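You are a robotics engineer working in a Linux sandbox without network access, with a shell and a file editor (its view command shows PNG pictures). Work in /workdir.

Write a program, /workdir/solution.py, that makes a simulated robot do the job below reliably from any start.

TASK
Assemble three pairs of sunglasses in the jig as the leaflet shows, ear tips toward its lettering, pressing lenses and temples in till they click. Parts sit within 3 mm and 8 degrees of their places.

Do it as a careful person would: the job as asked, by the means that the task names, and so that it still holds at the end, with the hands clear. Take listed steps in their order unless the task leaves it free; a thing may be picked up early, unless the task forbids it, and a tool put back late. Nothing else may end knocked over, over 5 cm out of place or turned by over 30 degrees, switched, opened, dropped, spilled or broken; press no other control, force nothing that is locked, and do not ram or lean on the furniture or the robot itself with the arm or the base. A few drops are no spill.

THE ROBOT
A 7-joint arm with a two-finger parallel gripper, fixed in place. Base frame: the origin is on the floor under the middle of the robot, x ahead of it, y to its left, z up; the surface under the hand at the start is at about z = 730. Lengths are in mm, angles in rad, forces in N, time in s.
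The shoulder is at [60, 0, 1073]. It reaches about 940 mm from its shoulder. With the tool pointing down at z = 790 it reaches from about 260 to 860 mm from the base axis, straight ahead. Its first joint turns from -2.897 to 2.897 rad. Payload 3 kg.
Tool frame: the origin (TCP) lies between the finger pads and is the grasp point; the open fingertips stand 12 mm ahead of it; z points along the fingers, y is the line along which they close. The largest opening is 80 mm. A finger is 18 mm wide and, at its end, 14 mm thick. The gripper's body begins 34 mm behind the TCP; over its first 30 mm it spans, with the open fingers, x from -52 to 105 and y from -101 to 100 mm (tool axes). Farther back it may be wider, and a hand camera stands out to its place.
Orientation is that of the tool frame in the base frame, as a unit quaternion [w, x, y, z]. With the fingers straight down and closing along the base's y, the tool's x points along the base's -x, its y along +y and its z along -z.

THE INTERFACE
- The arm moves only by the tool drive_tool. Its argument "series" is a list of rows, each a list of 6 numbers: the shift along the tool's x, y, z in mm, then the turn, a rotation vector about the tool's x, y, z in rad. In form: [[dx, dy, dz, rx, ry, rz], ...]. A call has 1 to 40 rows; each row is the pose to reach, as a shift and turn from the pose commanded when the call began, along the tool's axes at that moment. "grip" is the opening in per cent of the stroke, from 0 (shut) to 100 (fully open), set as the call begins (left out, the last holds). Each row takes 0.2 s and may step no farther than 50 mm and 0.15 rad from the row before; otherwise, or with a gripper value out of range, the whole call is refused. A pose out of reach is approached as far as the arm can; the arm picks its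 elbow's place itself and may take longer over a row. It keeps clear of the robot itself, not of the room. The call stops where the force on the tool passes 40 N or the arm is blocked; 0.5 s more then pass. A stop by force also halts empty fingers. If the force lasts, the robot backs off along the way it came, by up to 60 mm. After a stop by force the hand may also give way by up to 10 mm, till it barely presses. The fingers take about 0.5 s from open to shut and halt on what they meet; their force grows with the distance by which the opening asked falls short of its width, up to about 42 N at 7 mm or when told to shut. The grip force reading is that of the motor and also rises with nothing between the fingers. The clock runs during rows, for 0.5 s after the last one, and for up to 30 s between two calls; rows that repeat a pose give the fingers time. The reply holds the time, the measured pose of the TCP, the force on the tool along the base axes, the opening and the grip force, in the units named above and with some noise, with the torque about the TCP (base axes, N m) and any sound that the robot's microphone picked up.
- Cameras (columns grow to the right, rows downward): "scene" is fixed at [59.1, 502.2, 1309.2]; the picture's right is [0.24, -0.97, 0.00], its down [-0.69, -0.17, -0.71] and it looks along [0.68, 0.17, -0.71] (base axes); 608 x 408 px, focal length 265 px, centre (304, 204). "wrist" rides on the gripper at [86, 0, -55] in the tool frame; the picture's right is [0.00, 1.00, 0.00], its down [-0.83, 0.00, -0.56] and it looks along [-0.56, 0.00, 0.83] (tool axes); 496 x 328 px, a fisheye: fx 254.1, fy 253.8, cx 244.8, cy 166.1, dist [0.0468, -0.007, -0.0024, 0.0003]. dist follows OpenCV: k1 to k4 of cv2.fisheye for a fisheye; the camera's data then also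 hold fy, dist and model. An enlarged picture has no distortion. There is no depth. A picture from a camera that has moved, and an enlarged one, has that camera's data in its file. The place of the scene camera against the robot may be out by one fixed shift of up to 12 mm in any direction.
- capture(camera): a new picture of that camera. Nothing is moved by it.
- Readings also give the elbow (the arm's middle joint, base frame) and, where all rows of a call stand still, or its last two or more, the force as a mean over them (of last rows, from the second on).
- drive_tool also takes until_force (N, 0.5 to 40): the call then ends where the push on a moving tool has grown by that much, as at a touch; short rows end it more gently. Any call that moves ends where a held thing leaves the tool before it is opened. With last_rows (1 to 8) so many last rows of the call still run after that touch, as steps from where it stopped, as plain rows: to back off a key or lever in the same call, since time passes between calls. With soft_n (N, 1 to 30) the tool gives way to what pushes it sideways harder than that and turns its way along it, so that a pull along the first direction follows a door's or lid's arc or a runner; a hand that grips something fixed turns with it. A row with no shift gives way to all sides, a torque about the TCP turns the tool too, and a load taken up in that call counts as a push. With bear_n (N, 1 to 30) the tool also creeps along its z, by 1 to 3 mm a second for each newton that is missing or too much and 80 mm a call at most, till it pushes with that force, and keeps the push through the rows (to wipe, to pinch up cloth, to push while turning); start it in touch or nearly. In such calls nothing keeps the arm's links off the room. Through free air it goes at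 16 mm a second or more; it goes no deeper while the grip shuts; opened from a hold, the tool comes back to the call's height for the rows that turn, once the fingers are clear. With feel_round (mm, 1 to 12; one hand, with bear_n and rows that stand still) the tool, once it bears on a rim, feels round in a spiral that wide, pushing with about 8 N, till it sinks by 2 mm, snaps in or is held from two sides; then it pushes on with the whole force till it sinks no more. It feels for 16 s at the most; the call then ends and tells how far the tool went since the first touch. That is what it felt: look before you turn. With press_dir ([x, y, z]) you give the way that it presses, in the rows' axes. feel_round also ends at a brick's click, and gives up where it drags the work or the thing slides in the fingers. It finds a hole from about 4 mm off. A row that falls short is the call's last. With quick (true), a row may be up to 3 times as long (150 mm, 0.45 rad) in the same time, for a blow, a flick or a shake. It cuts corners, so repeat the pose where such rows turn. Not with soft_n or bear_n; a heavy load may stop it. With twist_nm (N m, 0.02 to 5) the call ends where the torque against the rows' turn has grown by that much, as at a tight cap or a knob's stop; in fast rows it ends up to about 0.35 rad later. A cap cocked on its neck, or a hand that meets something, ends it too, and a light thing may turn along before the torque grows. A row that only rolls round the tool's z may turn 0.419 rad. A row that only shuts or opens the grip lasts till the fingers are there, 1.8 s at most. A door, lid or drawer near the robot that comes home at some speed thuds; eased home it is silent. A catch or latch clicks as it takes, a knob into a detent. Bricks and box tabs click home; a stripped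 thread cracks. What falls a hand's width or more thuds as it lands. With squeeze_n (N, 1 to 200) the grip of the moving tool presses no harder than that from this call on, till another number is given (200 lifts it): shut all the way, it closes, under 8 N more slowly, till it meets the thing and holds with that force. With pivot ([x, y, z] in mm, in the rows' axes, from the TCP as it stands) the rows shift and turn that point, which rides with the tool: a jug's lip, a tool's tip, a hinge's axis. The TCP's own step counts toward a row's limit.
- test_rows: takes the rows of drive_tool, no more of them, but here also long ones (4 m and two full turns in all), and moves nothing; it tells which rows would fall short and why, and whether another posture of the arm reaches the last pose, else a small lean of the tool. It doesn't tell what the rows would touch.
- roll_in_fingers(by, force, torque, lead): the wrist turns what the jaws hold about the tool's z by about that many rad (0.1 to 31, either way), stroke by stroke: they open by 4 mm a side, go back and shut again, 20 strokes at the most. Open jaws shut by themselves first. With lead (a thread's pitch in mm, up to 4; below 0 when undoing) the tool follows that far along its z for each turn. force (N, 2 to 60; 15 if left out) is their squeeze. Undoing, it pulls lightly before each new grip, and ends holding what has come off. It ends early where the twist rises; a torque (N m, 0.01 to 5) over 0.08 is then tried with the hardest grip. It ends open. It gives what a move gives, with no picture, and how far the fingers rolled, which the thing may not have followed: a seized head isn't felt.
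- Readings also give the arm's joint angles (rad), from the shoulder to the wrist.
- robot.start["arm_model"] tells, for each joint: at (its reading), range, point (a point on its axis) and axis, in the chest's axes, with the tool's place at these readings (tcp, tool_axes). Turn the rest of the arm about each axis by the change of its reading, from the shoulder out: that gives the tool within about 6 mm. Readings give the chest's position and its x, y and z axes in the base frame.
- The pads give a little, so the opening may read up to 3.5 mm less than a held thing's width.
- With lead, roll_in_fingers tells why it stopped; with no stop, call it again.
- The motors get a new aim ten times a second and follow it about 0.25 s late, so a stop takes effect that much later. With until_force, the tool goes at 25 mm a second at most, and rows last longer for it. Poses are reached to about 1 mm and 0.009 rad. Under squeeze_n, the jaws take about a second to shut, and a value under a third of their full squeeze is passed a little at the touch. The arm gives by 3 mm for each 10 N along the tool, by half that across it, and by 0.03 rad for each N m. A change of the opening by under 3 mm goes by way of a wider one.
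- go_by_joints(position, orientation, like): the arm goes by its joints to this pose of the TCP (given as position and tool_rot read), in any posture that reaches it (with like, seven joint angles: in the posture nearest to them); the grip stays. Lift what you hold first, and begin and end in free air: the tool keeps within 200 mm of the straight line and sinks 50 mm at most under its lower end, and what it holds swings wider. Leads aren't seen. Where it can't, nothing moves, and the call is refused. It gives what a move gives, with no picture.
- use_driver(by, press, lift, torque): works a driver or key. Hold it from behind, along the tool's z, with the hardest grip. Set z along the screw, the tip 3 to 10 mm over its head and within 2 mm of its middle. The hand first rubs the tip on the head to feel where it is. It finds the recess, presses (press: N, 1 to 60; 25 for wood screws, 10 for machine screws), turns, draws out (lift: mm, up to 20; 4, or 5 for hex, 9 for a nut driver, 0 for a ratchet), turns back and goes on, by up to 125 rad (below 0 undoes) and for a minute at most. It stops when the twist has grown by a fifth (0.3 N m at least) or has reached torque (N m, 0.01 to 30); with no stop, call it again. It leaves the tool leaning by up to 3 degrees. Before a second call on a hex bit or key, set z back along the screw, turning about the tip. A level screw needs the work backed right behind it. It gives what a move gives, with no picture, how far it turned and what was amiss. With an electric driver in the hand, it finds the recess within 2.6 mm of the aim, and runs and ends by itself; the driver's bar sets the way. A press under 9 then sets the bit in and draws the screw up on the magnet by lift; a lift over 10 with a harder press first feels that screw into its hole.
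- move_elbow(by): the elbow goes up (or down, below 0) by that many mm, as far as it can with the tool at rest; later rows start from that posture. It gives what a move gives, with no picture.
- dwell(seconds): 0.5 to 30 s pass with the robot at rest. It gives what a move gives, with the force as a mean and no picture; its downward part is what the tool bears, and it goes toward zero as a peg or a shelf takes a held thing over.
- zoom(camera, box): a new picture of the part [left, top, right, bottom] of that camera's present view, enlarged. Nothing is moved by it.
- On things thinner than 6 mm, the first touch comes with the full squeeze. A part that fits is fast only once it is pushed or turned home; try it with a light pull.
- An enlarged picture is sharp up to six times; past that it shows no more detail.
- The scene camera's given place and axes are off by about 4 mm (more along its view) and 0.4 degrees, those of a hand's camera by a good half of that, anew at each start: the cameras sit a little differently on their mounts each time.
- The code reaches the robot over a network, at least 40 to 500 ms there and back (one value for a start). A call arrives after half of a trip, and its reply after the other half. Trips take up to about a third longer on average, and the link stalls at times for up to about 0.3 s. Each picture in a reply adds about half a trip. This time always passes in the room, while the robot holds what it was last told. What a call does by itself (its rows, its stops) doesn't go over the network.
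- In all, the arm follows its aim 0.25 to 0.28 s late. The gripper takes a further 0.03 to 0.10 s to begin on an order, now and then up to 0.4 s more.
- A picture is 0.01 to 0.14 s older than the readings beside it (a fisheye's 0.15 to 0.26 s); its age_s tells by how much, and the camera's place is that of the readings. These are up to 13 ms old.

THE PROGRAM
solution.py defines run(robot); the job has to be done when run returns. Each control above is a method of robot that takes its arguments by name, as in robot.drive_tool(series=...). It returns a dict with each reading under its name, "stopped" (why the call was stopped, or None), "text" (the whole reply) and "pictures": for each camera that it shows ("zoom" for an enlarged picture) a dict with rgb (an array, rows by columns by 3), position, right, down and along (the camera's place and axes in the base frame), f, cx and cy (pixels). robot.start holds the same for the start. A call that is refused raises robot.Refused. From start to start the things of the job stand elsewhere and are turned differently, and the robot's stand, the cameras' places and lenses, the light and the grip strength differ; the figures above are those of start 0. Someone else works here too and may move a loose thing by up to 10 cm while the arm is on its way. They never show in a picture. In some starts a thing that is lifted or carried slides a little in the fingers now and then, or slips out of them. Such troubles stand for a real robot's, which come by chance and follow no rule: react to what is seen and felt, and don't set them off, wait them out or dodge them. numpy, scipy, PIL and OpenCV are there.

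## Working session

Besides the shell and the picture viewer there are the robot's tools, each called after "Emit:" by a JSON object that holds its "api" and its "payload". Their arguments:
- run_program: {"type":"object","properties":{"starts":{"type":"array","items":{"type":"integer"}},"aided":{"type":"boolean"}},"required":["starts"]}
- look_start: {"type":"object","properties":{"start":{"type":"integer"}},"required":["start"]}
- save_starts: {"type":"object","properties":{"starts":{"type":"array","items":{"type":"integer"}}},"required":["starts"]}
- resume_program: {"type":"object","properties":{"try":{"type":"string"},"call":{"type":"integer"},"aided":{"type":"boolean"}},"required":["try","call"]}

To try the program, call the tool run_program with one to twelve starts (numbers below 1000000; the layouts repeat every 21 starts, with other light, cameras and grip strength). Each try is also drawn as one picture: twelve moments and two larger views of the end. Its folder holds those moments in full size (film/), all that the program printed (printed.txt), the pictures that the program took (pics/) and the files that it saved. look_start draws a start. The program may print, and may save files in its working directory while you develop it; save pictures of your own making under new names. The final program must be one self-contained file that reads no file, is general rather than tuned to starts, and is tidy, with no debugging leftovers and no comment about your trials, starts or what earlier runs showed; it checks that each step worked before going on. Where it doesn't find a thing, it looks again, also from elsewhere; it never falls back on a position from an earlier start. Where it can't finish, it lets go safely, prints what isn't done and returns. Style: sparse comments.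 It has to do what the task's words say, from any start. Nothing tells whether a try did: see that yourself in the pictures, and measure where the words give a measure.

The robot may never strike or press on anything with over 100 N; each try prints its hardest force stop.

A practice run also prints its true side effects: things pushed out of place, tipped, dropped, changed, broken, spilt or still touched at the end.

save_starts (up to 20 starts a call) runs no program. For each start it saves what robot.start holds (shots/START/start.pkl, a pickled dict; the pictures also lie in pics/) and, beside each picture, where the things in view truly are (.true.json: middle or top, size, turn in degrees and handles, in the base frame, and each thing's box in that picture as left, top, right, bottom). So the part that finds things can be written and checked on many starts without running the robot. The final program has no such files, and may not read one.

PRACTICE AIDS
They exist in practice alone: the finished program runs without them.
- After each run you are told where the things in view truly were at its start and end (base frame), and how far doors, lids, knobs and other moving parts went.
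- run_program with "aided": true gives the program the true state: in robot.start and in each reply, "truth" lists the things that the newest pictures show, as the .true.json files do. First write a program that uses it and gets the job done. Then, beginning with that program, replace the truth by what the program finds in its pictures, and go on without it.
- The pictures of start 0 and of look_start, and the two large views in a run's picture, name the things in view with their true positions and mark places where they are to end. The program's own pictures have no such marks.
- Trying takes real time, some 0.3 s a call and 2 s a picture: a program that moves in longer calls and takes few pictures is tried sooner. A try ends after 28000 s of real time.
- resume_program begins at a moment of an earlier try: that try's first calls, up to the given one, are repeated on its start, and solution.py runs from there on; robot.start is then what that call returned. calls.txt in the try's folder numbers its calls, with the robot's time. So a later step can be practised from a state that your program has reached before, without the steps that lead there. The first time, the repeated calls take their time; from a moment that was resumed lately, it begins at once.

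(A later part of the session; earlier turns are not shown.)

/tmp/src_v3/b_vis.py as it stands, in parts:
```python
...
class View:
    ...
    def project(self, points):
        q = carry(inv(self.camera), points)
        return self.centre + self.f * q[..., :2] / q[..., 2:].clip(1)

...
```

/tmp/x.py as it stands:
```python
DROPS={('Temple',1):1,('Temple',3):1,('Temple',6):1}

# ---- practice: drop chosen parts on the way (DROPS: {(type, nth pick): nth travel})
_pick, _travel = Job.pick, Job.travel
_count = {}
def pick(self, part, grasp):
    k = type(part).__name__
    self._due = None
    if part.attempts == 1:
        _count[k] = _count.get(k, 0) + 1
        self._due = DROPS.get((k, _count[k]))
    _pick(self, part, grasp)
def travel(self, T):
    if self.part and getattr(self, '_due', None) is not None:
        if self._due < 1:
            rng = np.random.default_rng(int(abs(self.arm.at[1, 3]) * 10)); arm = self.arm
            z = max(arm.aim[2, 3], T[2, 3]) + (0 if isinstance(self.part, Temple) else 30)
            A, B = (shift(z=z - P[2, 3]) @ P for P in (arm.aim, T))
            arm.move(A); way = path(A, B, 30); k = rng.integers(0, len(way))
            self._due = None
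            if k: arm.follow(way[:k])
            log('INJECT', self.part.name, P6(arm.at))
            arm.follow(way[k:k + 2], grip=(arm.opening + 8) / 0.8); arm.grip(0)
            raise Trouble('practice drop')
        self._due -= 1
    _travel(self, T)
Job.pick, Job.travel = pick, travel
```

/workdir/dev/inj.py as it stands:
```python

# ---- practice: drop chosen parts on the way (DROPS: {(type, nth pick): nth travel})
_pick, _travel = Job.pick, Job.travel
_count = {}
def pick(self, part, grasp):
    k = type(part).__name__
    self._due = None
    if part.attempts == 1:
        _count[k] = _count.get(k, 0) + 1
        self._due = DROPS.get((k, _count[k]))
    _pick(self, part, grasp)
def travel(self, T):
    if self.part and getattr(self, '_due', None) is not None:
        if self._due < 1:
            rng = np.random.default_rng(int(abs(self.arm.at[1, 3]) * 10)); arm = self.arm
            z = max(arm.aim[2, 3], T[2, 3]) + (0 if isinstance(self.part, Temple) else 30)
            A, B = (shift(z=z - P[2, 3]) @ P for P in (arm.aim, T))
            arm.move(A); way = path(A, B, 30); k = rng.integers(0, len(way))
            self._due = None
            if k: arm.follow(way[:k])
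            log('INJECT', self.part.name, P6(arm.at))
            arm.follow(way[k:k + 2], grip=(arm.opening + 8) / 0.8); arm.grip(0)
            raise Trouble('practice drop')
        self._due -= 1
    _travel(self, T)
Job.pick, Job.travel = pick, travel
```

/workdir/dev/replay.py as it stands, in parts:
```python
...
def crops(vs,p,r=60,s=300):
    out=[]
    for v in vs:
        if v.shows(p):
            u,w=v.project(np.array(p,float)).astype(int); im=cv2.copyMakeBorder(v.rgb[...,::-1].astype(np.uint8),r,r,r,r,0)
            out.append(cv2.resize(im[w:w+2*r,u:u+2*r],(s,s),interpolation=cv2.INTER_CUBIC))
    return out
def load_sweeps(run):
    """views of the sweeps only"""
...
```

```bash
cd /workdir; for s in 3 6; do echo == $s; awk '/INJECT/{f=1} f' runs/019_start$s/trace.txt | grep "^#" | grep -v "confirm\|in hand\|# frame\|0.48 False" | tr -d '[](),' | cut -c3-130 | head -40; done
```

```text
== 3
INJECT black temple 728.5 395.2 902.1 179.88 15.74 179.98
TROUBLE black temple practice drop
search black temple 0.54 610.3 73.4 730.14 -178.38 85.67 -89.24
search black temple 0.54 610.3 73.4 730.14 -178.38 85.67 -89.24
search black temple 0.54 610.3 73.4 730.14 -178.38 85.67 -89.24
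search black temple 0.54 610.3 73.4 730.14 -178.38 85.67 -89.24
search black temple 0.73 859.03 201.55 762.99 -2.2 -73.85 -89.3
TROUBLE black temple no way to grasp it
TROUBLE black temple no way to grasp it
TROUBLE black temple no way to grasp it
plan black temple 0.16 0.0 -9.0 120.0 -90.0 15.0 -180.0  -1. -16.  -2. 669.43 423.74 748.0 -89.92 0.0 -0.0 True
locate 0.99 -0.1 -0.01 -0.01 0.01 -0.04 0.05
down -0.39 -0.21 2.21 -0.02 0.06 -0.01
pressed -0.19 0.1 1.18 -0.0 0.0 -0.0 1
plan red temple 0.09 0.0 -9.0 120.0 -90.0 15.0 -180.0  -1. -17.  -2. 668.98 243.97 747.99 -89.96 0.0 -0.0 True
locate 0.96 -0.05 0.03 0.01 -0.01 -0.04 -0.08
INJECT red temple 726.8 293.8 903.0 178.02 16.44 179.95
TROUBLE red temple practice drop
search black temple 0.76 577.12 618.17 736.71 -89.04 0.99 4.8
search black temple 0.76 577.12 618.17 736.71 -89.04 0.99 4.8
search black temple 0.76 577.12 618.17 736.71 -89.04 0.99 4.8
search black temple 0.76 577.12 618.17 736.71 -89.04 0.99 4.8
search black temple 0.76 577.12 618.17 736.71 -89.04 0.99 4.8
search black temple 0.76 577.12 618.17 736.71 -89.04 0.99 4.8
search black temple 0.88 863.79 261.68 760.6 -1.55 -56.93 82.39
plan red temple 0.11 0.0 -9.0 120.0 -90.0 15.0 -180.0  -1. -17.  -3. 668.98 243.97 747.99 -89.96 0.0 -0.0 True
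locate 0.99 -0.09 -0.02 -0.01 0.02 0.01 0.07
down -0.3 -0.27 5.42 -0.12 0.07 -0.39
pressed -1.32 0.5 -5.15 -0.02 0.0 0.11 0
down 0.11 0.29 5.0 0.01 -0.0 0.02
pressed -0.13 0.2 1.71 -0.02 0.0 0.11 1
plan blue temple 0.1 0.0 -9.0 120.0 -90.0 15.0 -180.0  -1. -17.  -2. 669.37 63.65 747.99 -90.01 0.0 -0.0 True
locate 0.96 -0.19 0.03 0.01 -0.02 -0.0 -0.07
down 0.08 0.33 2.36 0.02 -0.19 0.05
pressed 0.27 0.4 1.0 0.0 0.0 0.0 1
plan blue temple 0.1 0.0 -9.0 120.0 -90.0 15.0 -180.0  -1. -16.  -2. 669.33 -73.99 747.99 -90.01 0.0 -0.0 True
locate 0.92 -0.45 -0.02 -0.01 -0.05 -0.13 0.05
INJECT blue temple 731.3 -44.9 901.8 -179.87 14.01 -179.87
TROUBLE blue temple practice drop
TROUBLE looking about a pose is out of reach
== 6
INJECT black temple 725.9 365.4 901.9 -178.6 16.32 -179.91
TROUBLE black temple practice drop
search black temple 0.57 519.13 674.5 733.42 -157.08 -88.57 -24.59
search black temple 0.8 712.02 399.88 751.56 -42.8 68.68 90.23
plan black temple 3.45 -11.0 0.0 59.0 180.0 -90.0 0.0 -14. -16.  47. 472.7 295.76 731.9 117.25 90.0 -17.76 False
locate 0.82 0.01 0.01 -0.06 -0.01 0.01 0.02
TROUBLE black temple the fingers met something
plan black temple 3.82 -13.65 0.0 56.04 -0.0 -65.0 -180.0   5. -32.  52. 472.7 295.76 731.9 117.25 90.0 -17.76 False
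locate 0.85 0.01 0.04 0.34 0.04 0.01 -0.04
TROUBLE black temple the fingers met something
TROUBLE looking about a pose is out of reach
TROUBLE looking about a pose is out of reach
TROUBLE looking about a pose is out of reach
plan black temple 3.9 -11.0 0.0 59.0 180.0 -90.0 0.0 -15. -16.  47. 453.16 465.26 731.9 117.25 90.0 -62.76 False
TROUBLE black temple a pose is out of reach
TROUBLE looking about a pose is out of reach
TROUBLE looking about a pose is out of reach
TROUBLE looking about a pose is out of reach
plan black temple 0.22 0.0 -9.0 120.0 -90.0 15.0 -180.0   1. -16.   2. 668.46 336.72 747.99 -90.04 0.0 -0.0 True
locate 0.96 -0.13 0.01 -0.0 0.04 0.08 -0.01
down 0.15 -0.26 5.37 0.15 -0.05 -0.06
pressed -1.49 0.29 -4.53 0.0 0.0 0.0 0
down 0.43 -0.21 5.42 0.08 -0.02 0.19
pressed -1.38 0.89 -5.25 0.0 0.0 0.0 0
down -0.32 0.87 2.5 0.22 -0.06 0.06
pressed 0.16 0.2 1.31 -0.02 0.0 0.11 1
plan red temple 4.29 0.0 -9.0 120.0 -90.0 30.0 -180.0   2. -31.   3. 668.52 156.92 747.99 -90.01 0.0 -0.0 True
locate 0.99 0.14 0.02 0.01 -0.0 0.13 -0.07
INJECT red temple 727.0 293.8 903.3 -177.77 30.63 179.9
TROUBLE red temple practice drop
TROUBLE looking about a pose is out of reach
TROUBLE looking about a pose is out of reach
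cpu 196.209267604 wall 1351.9568679332733
```

View /workdir/runs/019_start3/film.png

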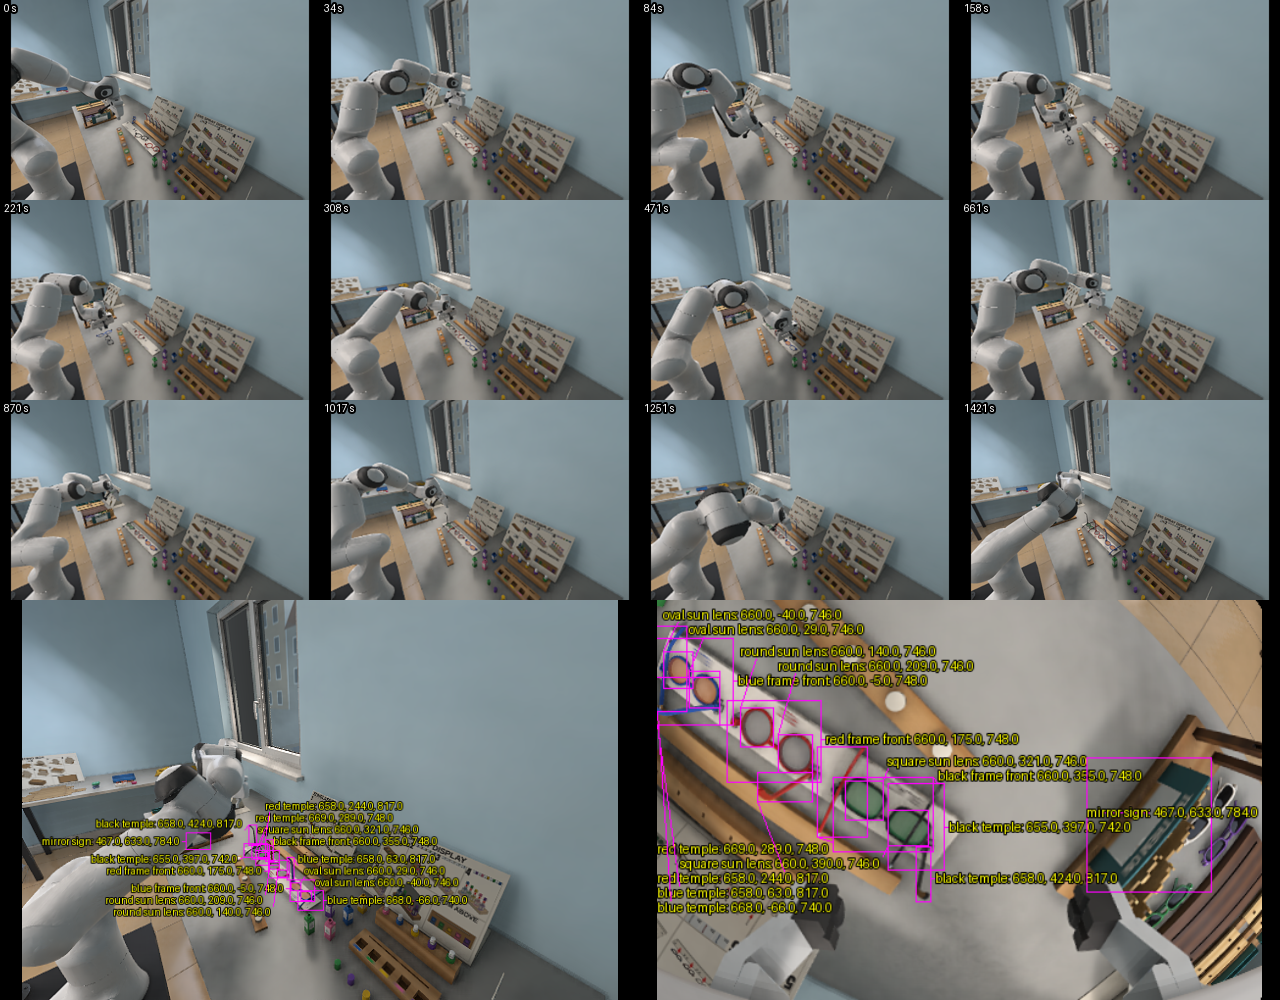

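```bash
cd /workdir; for r in runs/017* runs/019*; do echo $r $(awk '/# plan .* temple/{f=1} f&&/^# (down|pressed)/' $r/trace.txt | tr -d '[](),' | awk '/down/{printf "d%.1f ",$5} /pressed/{printf "p%.1f%s ",$5,($9==1?"|":"X")}'); done; grep -n -B3 -A9 "down.*-0.3, -0.27, 5.42" runs/019_start3/trace.txt | tr -d '[](),' | cut -c1-170; echo; grep -B7 -A1 "58 N" runs/019_start4/trace.txt | tr -d '[](),' | cut -c1-190
```

```text
runs/017_start11 d-0.4 p0.4| d5.4 p1.0| d-0.4 p1.4| d-0.4 p1.8| d2.3 p4.5| d0.2 p0.8|
runs/017_start17 d0.3 p1.1| d5.3 p1.6| d0.7 p0.3| d-1.1 p1.0| d0.3 p0.5| d0.5 p0.8|
runs/017_start2 d-0.2 p1.1| d-0.2 p1.4| d0.0 p-0.0| d-0.5 p1.6| d0.5 p0.3| d5.3 p1.6|
runs/017_start3
runs/019_start1 d2.2 p1.5| d7.4 d7.4 d7.8 d6.7 d7.5 d2.5 p-0.2X d2.5 p-0.4X d2.2 p-1.1X d7.6 d7.8 d7.4 d7.1 d2.4 p0.8| d2.2 p2.5| d2.2 p1.9|
runs/019_start3 d2.2 p1.2| d5.4 p-5.2X d5.0 p1.7| d2.4 p1.0|
runs/019_start4 d1.8 p0.7| d2.0 p1.8| d3.0 p0.4|
runs/019_start6 d5.4 p-4.5X d5.4 p-5.2X d2.5 p1.3|
1160-941 dwell 0 {'seconds': 0.5} -> 658.1 244.0 879.3 F 0.2 1.0 -0.4 w 3.1 45.1 t 1198.2 
1161-942 go_by 658.0 243.7 878.4  -> 658.0 243.8 878.5 F -0.5 -0.1 -0.1 w 3.1 44.9 t 1199.1 
1162-943 drive 2.0 0.0 6.9 9 {'until_force': 4 'soft_n': 30} -> 658.2 244.1 874.2 F -0.5 -0.2 0.8 w 3.1 45.1 t 1201.6 'stopped in row 9: the force on the tool chang'
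1163:# down -0.3 -0.27 5.42 -0.12 0.07 -0.39
1164-944 drive 2.4 0.0 8.8 10 {'until_force': 8 'soft_n': 30} -> 658.1 244.6 874.1 F -0.9 -0.8 1.6 w 3.1 45.0 t 1203.3 'stopped in row 6: the force on the tool chang'
1165-# pressed -1.32 0.5 -5.15 -0.02 0.0 0.11 0
1166-945 drive -3.7 -0.0 -13.5 5 {'soft_n': 3} -> 658.7 244.5 887.4 F 0.0 -0.1 -0.6 w 3.1 45.0 t 1204.9 
1167-946 drive -3.6 -0.0 -13.1 1  -> 657.9 243.4 900.8 F -0.7 -0.6 0.3 w 3.1 44.9 t 1205.8 
1168-947 drive -66.7 -0.6 18.4 3  -> 726.4 244.6 900.9 F -0.7 0.6 0.9 w 3.1 45.0 t 1207.0 
1169-948 drive 67.2 0.2 -19.0 3  -> 657.9 242.3 900.1 F -0.3 -0.4 -0.8 w 3.1 45.5 t 1208.3 
1170-949 dwell 0 {'seconds': 0.5} -> 658.1 242.7 900.1 F -0.1 -0.9 0.3 w 3.1 44.8 t 1209.4 
1171-950 zoom
1172-951 zoom

# search black temple 0.7 501.1 671.11 737.56 -91.18 -89.01 -89.31
# search black temple 0.7 501.1 671.11 737.56 -91.18 -89.01 -89.31
# search black temple 0.7 501.1 671.11 737.56 -91.18 -89.01 -89.31
# plan black temple 2.61 13.65 0.0 35.96 -180.0 65.0 0.0   1. -25.  -1. 354.18 465.73 731.9 -63.61 -90.0 -116.42 False
677 drive 0.0 0.0 -0.0 1 {'grip': 20.0 'squeeze_n': 200} -> 626.5 -271.1 1000.7 F 0.5 0.3 0.1 w 16.5 0.0 t 1071.4 
678 drive 105.2 940.0 -38.3 22  -> 516.1 668.9 998.7 F -0.1 -0.6 -0.5 w 16.5 0.1 t 1076.8 
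679 drive 87.9 -3.6 188.5 5  -> 517.8 681.3 842.9 F -0.4 1.2 -2.0 w 16.5 0.1 t 1078.8 'stopped in row 5: the force on the tool passe'
# TROUBLE black temple stopped in row 5: the force on the tool passed its limit at 58 N the readings are from after the stop; the commanded pose is now the measured one
680 drive -95.9 13.2 -194.3 5  -> 516.7 682.6 1062.8 F -0.4 0.3 0.3 w 16.5 0.1 t 1080.8 
```

```bash
cd /workdir && awk '/INJECT red/{f=1} /INJECT blue/{f=0} f' runs/019_start1/trace.txt | grep "^#" | grep -v "confirm\|0.48 False\|search black" | tr -d '[](),' | cut -c3-130 | head -48; grep -n "pins" -A3 runs/019_start4/trace.txt | grep "#" | head; grep -B12 "between the pins" runs/019_start4/trace.txt | tr -d '[](),' | cut -c1-170
```

```text
INJECT red temple 728.2 219.2 902.8 -179.26 15.87 -179.67
TROUBLE red temple practice drop
search red temple 0.92 719.76 206.98 743.9 -5.86 -90.0 0.0
plan red temple 1.11 13.91 0.0 73.01 0.0 50.0 180.0  -4. -40. 174. 669.84 194.01 747.99 -89.93 -0.0 -0.0 True
locate 0.93 -0.0 -0.13 0.82 -0.02 -0.0 -0.02
in hand 0.96 0 0 1.04 0.19 0.05 -1.13 0.13 -0.14
in hand 0.93 0 0 1.15 0.08 0.32 -0.59 -2.55 -0.05
in hand 0.87 0 0 1.06 -0.16 0.22 -0.14 -1.12 -0.07
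frame 0.65 -0.64 -0.84 0.0 -0.01 0.0 -0.0
down -0.02 -0.02 7.36 -0.14 -0.2 0.09
in hand 0.89 0 0 0.81 0.0 0.26 -0.25 -0.58 0.11
frame 0.67 0.33 -0.3 0.0 -0.0 0.0 0.0
down 0.17 0.33 7.4 -0.09 -0.06 -0.02
in hand 0.9 0 0 0.13 -0.05 0.13 -0.03 -0.29 -0.01
frame 0.67 0.16 0.07 0.0 -0.0 0.0 0.0
down 0.26 1.62 7.78 -0.12 0.2 0.14
in hand 0.88 0 0 -0.11 0.32 0.07 0.3 -0.11 0.05
frame 0.65 -0.48 0.08 0.0 -0.01 0.0 -0.0
down -0.28 -1.05 6.73 0.22 0.01 0.12
in hand 0.9 0 0 0.0 -0.14 -0.08 0.26 -0.01 0.01
frame 0.66 0.62 -0.04 0.0 -0.01 0.0 -0.0
down 1.39 0.37 7.45 -0.08 0.0 0.2
in hand 0.9 0 0 0.28 0.23 -0.37 0.35 0.15 0.04
frame 0.66 0.5 0.08 0.0 -0.01 0.0 -0.0
down -1.32 0.41 2.5 -0.05 0.23 0.17
pressed 1.41 -0.97 -0.25 -0.22 -0.54 0.26 0
in hand 0.87 0 0 -0.6 -0.29 0.38 -0.05 0.27 0.06
in hand 0.89 0 0 0.11 0.38 -0.17 -0.49 0.07 0.0
frame 0.66 0.26 -0.04 0.0 -0.01 0.0 0.0
down -0.69 0.19 2.47 -0.11 0.03 0.13
pressed 1.44 -1.96 -0.38 -0.23 -0.54 0.26 0
in hand 0.87 0 0 -0.88 -0.15 0.29 0.14 0.51 -0.24
in hand 0.88 0 0 0.18 -0.37 0.39 0.03 -0.12 0.1
frame 0.63 -0.45 -0.32 0.0 0.02 0.0 0.0
down -0.49 0.2 2.25 0.04 -0.3 0.01
pressed 0.85 -1.76 -1.05 -0.22 -0.54 0.26 0
TROUBLE red temple it did not click
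plan red temple 1.15 13.91 0.0 86.01 0.0 50.0 180.0  -4. -40. 174. 668.57 193.7 747.99 -89.96 0.0 -0.0 True
locate 0.93 -0.0 -0.03 0.35 -0.01 0.0 -0.1
in hand 0.86 0 0 1.3 0.78 0.72 -2.65 -0.41 0.36
in hand 0.87 0 0 1.42 -0.04 0.51 -2.18 -3.11 -0.08
in hand 0.93 0 0 0.83 -0.1 0.33 -1.18 -0.49 0.03
frame 0.65 0.16 0.19 -0.0 0.02 -0.0 0.0
down 0.01 0.41 7.63 -0.19 0.01 0.15
in hand 0.88 0 0 -0.19 0.26 -0.08 -1.65 0.78 0.09
frame 0.65 0.11 0.12 -0.0 0.02 -0.0 0.0
down 0.17 0.18 7.85 -0.05 0.09 0.12
in hand 0.9 0 0 -1.68 -0.4 -0.38 -1.93 1.19 -0.25
140:# pins 0.64 ([0.31, 0.0, 0.0], [-0.0, -0.0, 0.0])
172:# pins 0.6 ([0.33, 0.0, 0.0], [0.0, 0.0, 0.0])
213:# pins 0.57 ([0.2, 0.0, 0.0], [0.0, 0.0, 0.0])
223:# TROUBLE black frame front it does not lie between the pins
328:# pins 0.36 ([0.26, -0.0, -0.0], [-0.0, 0.0, -0.0])
165 zoom
# in hand 0.89 0 0 -0.74 0.51 -0.01 0.02 0.09 0.13
# pins 0.57 0.2 0.0 0.0 0.0 0.0 0.0
166 go_by 660.5 405.1 762.8  -> 660.7 405.6 763.5 F -0.7 -0.1 0.2 w 22.0 23.3 t 269.5 
167 dwell 0 {'seconds': 0.5} -> 660.6 405.5 763.2 F 0.0 -0.3 -0.8 w 22.0 23.0 t 270.9 
168 drive -0.0 -0.0 6.3 6 {'until_force': 4 'soft_n': 30} -> 660.5 405.7 759.1 F -0.2 0.5 1.0 w 19.6 23.2 t 272.9 'stopped in row 6: the force on the tool chang'
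# down -0.64 -0.0 3.26 -0.14 0.19 -0.01
169 drive 0.0 0.0 0.0 1 {'grip': 35.8 'squeeze_n': 200} -> 660.5 405.7 759.0 F 0.5 0.8 1.7 w 28.6 0.1 t 274.2 
170 drive 0.0 0.0 -45.0 4 {'soft_n': 30} -> 660.0 405.2 803.4 F 0.3 0.2 0.1 w 28.6 0.1 t 275.9 
171 dwell 0 {'seconds': 0.5} -> 660.2 405.3 803.6 F 0.4 -0.7 1.1 w 28.6 0.1 t 277.3 
172 zoom
# laid 0.82 0.01 1.36 2.52 -1.48 2.29 1.94
# TROUBLE black frame front it does not lie between the pins
```

```bash
cd /workdir; export OMP_NUM_THREADS=1 OPENBLAS_NUM_THREADS=1; cat > dev/t12.py <<'E'
exec(open('/workdir/dev/replay.py').read())
def full_sweeps(run):
    _,view,raw,jig=load_sweeps(run)
    ns=[n for n,r in raw.items() if r['position'][2]>1020 and r['w']>75]
    groups=[[ns[0]]]
    for a,b in zip(ns,ns[1:]):
        if b-a>4 or len(groups[-1])==22: groups.append([])
        groups[-1].append(b)
    return [g for g in groups if len(g)==22],view,raw,jig
def fallen(raw,g):
    out={}
    for n in g:
        for t in raw[n]['truth'] or []:
            if 'temple' in t['name'] and t['centre'][2]<780: out[t['name']+str(t['centre'])]=t
    return list(out.values())
if __name__=='__main__':
    ims=[];seen=set()
    for run in ('019_start3','019_start1','019_start4','019_start6'):
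        S,view,raw,jig=full_sweeps(run)
        for k,g in enumerate(S):
            for t in fallen(raw,g):
                key=(run,t['name'],tuple(t['centre']))
                if key in seen: continue
                seen.add(key); print(run,k,{a:b for a,b in t.items() if a not in ('box','boxes','name')},t['name'])
                vs=sorted((view(n) for n in g),key=lambda v:norm(v.project(np.array(t['centre']))-248))
                ims+=crops(vs[:1],t['centre'],110,330)
    while len(ims)%4: ims.append(ims[0]*0)
    cv2.imwrite('view/a.png',np.vstack([np.hstack(ims[i:i+4]) for i in range(0,len(ims),4)]))
E
python dev/t12.py | cut -c1-200
```

```text
019_start3 1 {'centre': [656.0, 397.0, 742.0], 'size': [4.0, 29.0, 137.0], 'yaw': -88.0, 'tilt': 88, 'foot_top_z': [725.0, 759.0]} black temple
019_start3 3 {'centre': [655.0, 397.0, 742.0], 'size': [4.0, 29.0, 137.0], 'yaw': -88.0, 'tilt': 88, 'foot_top_z': [725.0, 759.0]} black temple
019_start3 3 {'centre': [669.0, 289.0, 748.0], 'size': [4.0, 29.0, 137.0], 'yaw': -87.0, 'tilt': 89, 'foot_top_z': [732.0, 764.0]} red temple
019_start1 1 {'centre': [653.0, 182.0, 744.0], 'size': [4.0, 29.0, 137.0], 'yaw': -89.0, 'tilt': 91, 'foot_top_z': [730.0, 758.0]} black temple
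019_start1 5 {'centre': [649.0, 203.0, 744.0], 'size': [4.0, 29.0, 137.0], 'yaw': -93.0, 'tilt': 90, 'foot_top_z': [742.0, 746.0]} red temple
019_start1 6 {'centre': [652.0, 180.0, 744.0], 'size': [4.0, 29.0, 137.0], 'yaw': -81.0, 'tilt': 91, 'foot_top_z': [730.0, 758.0]} black temple
019_start1 6 {'centre': [667.0, -93.0, 745.0], 'size': [4.0, 29.0, 137.0], 'yaw': -88.0, 'tilt': 87, 'foot_top_z': [730.0, 760.0]} blue temple
019_start4 2 {'centre': [657.0, 316.0, 745.0], 'size': [4.0, 29.0, 137.0], 'yaw': -94.0, 'tilt': 82, 'foot_top_z': [722.0, 769.0]} black temple
019_start4 5 {'centre': [657.0, 350.0, 745.0], 'size': [4.0, 29.0, 137.0], 'yaw': -93.0, 'tilt': 82, 'foot_top_z': [722.0, 769.0]} red temple
019_start6 1 {'centre': [658.0, 356.0, 747.0], 'size': [4.0, 29.0, 137.0], 'yaw': -42.0, 'tilt': 90, 'foot_top_z': [740.0, 755.0]} black temple
```

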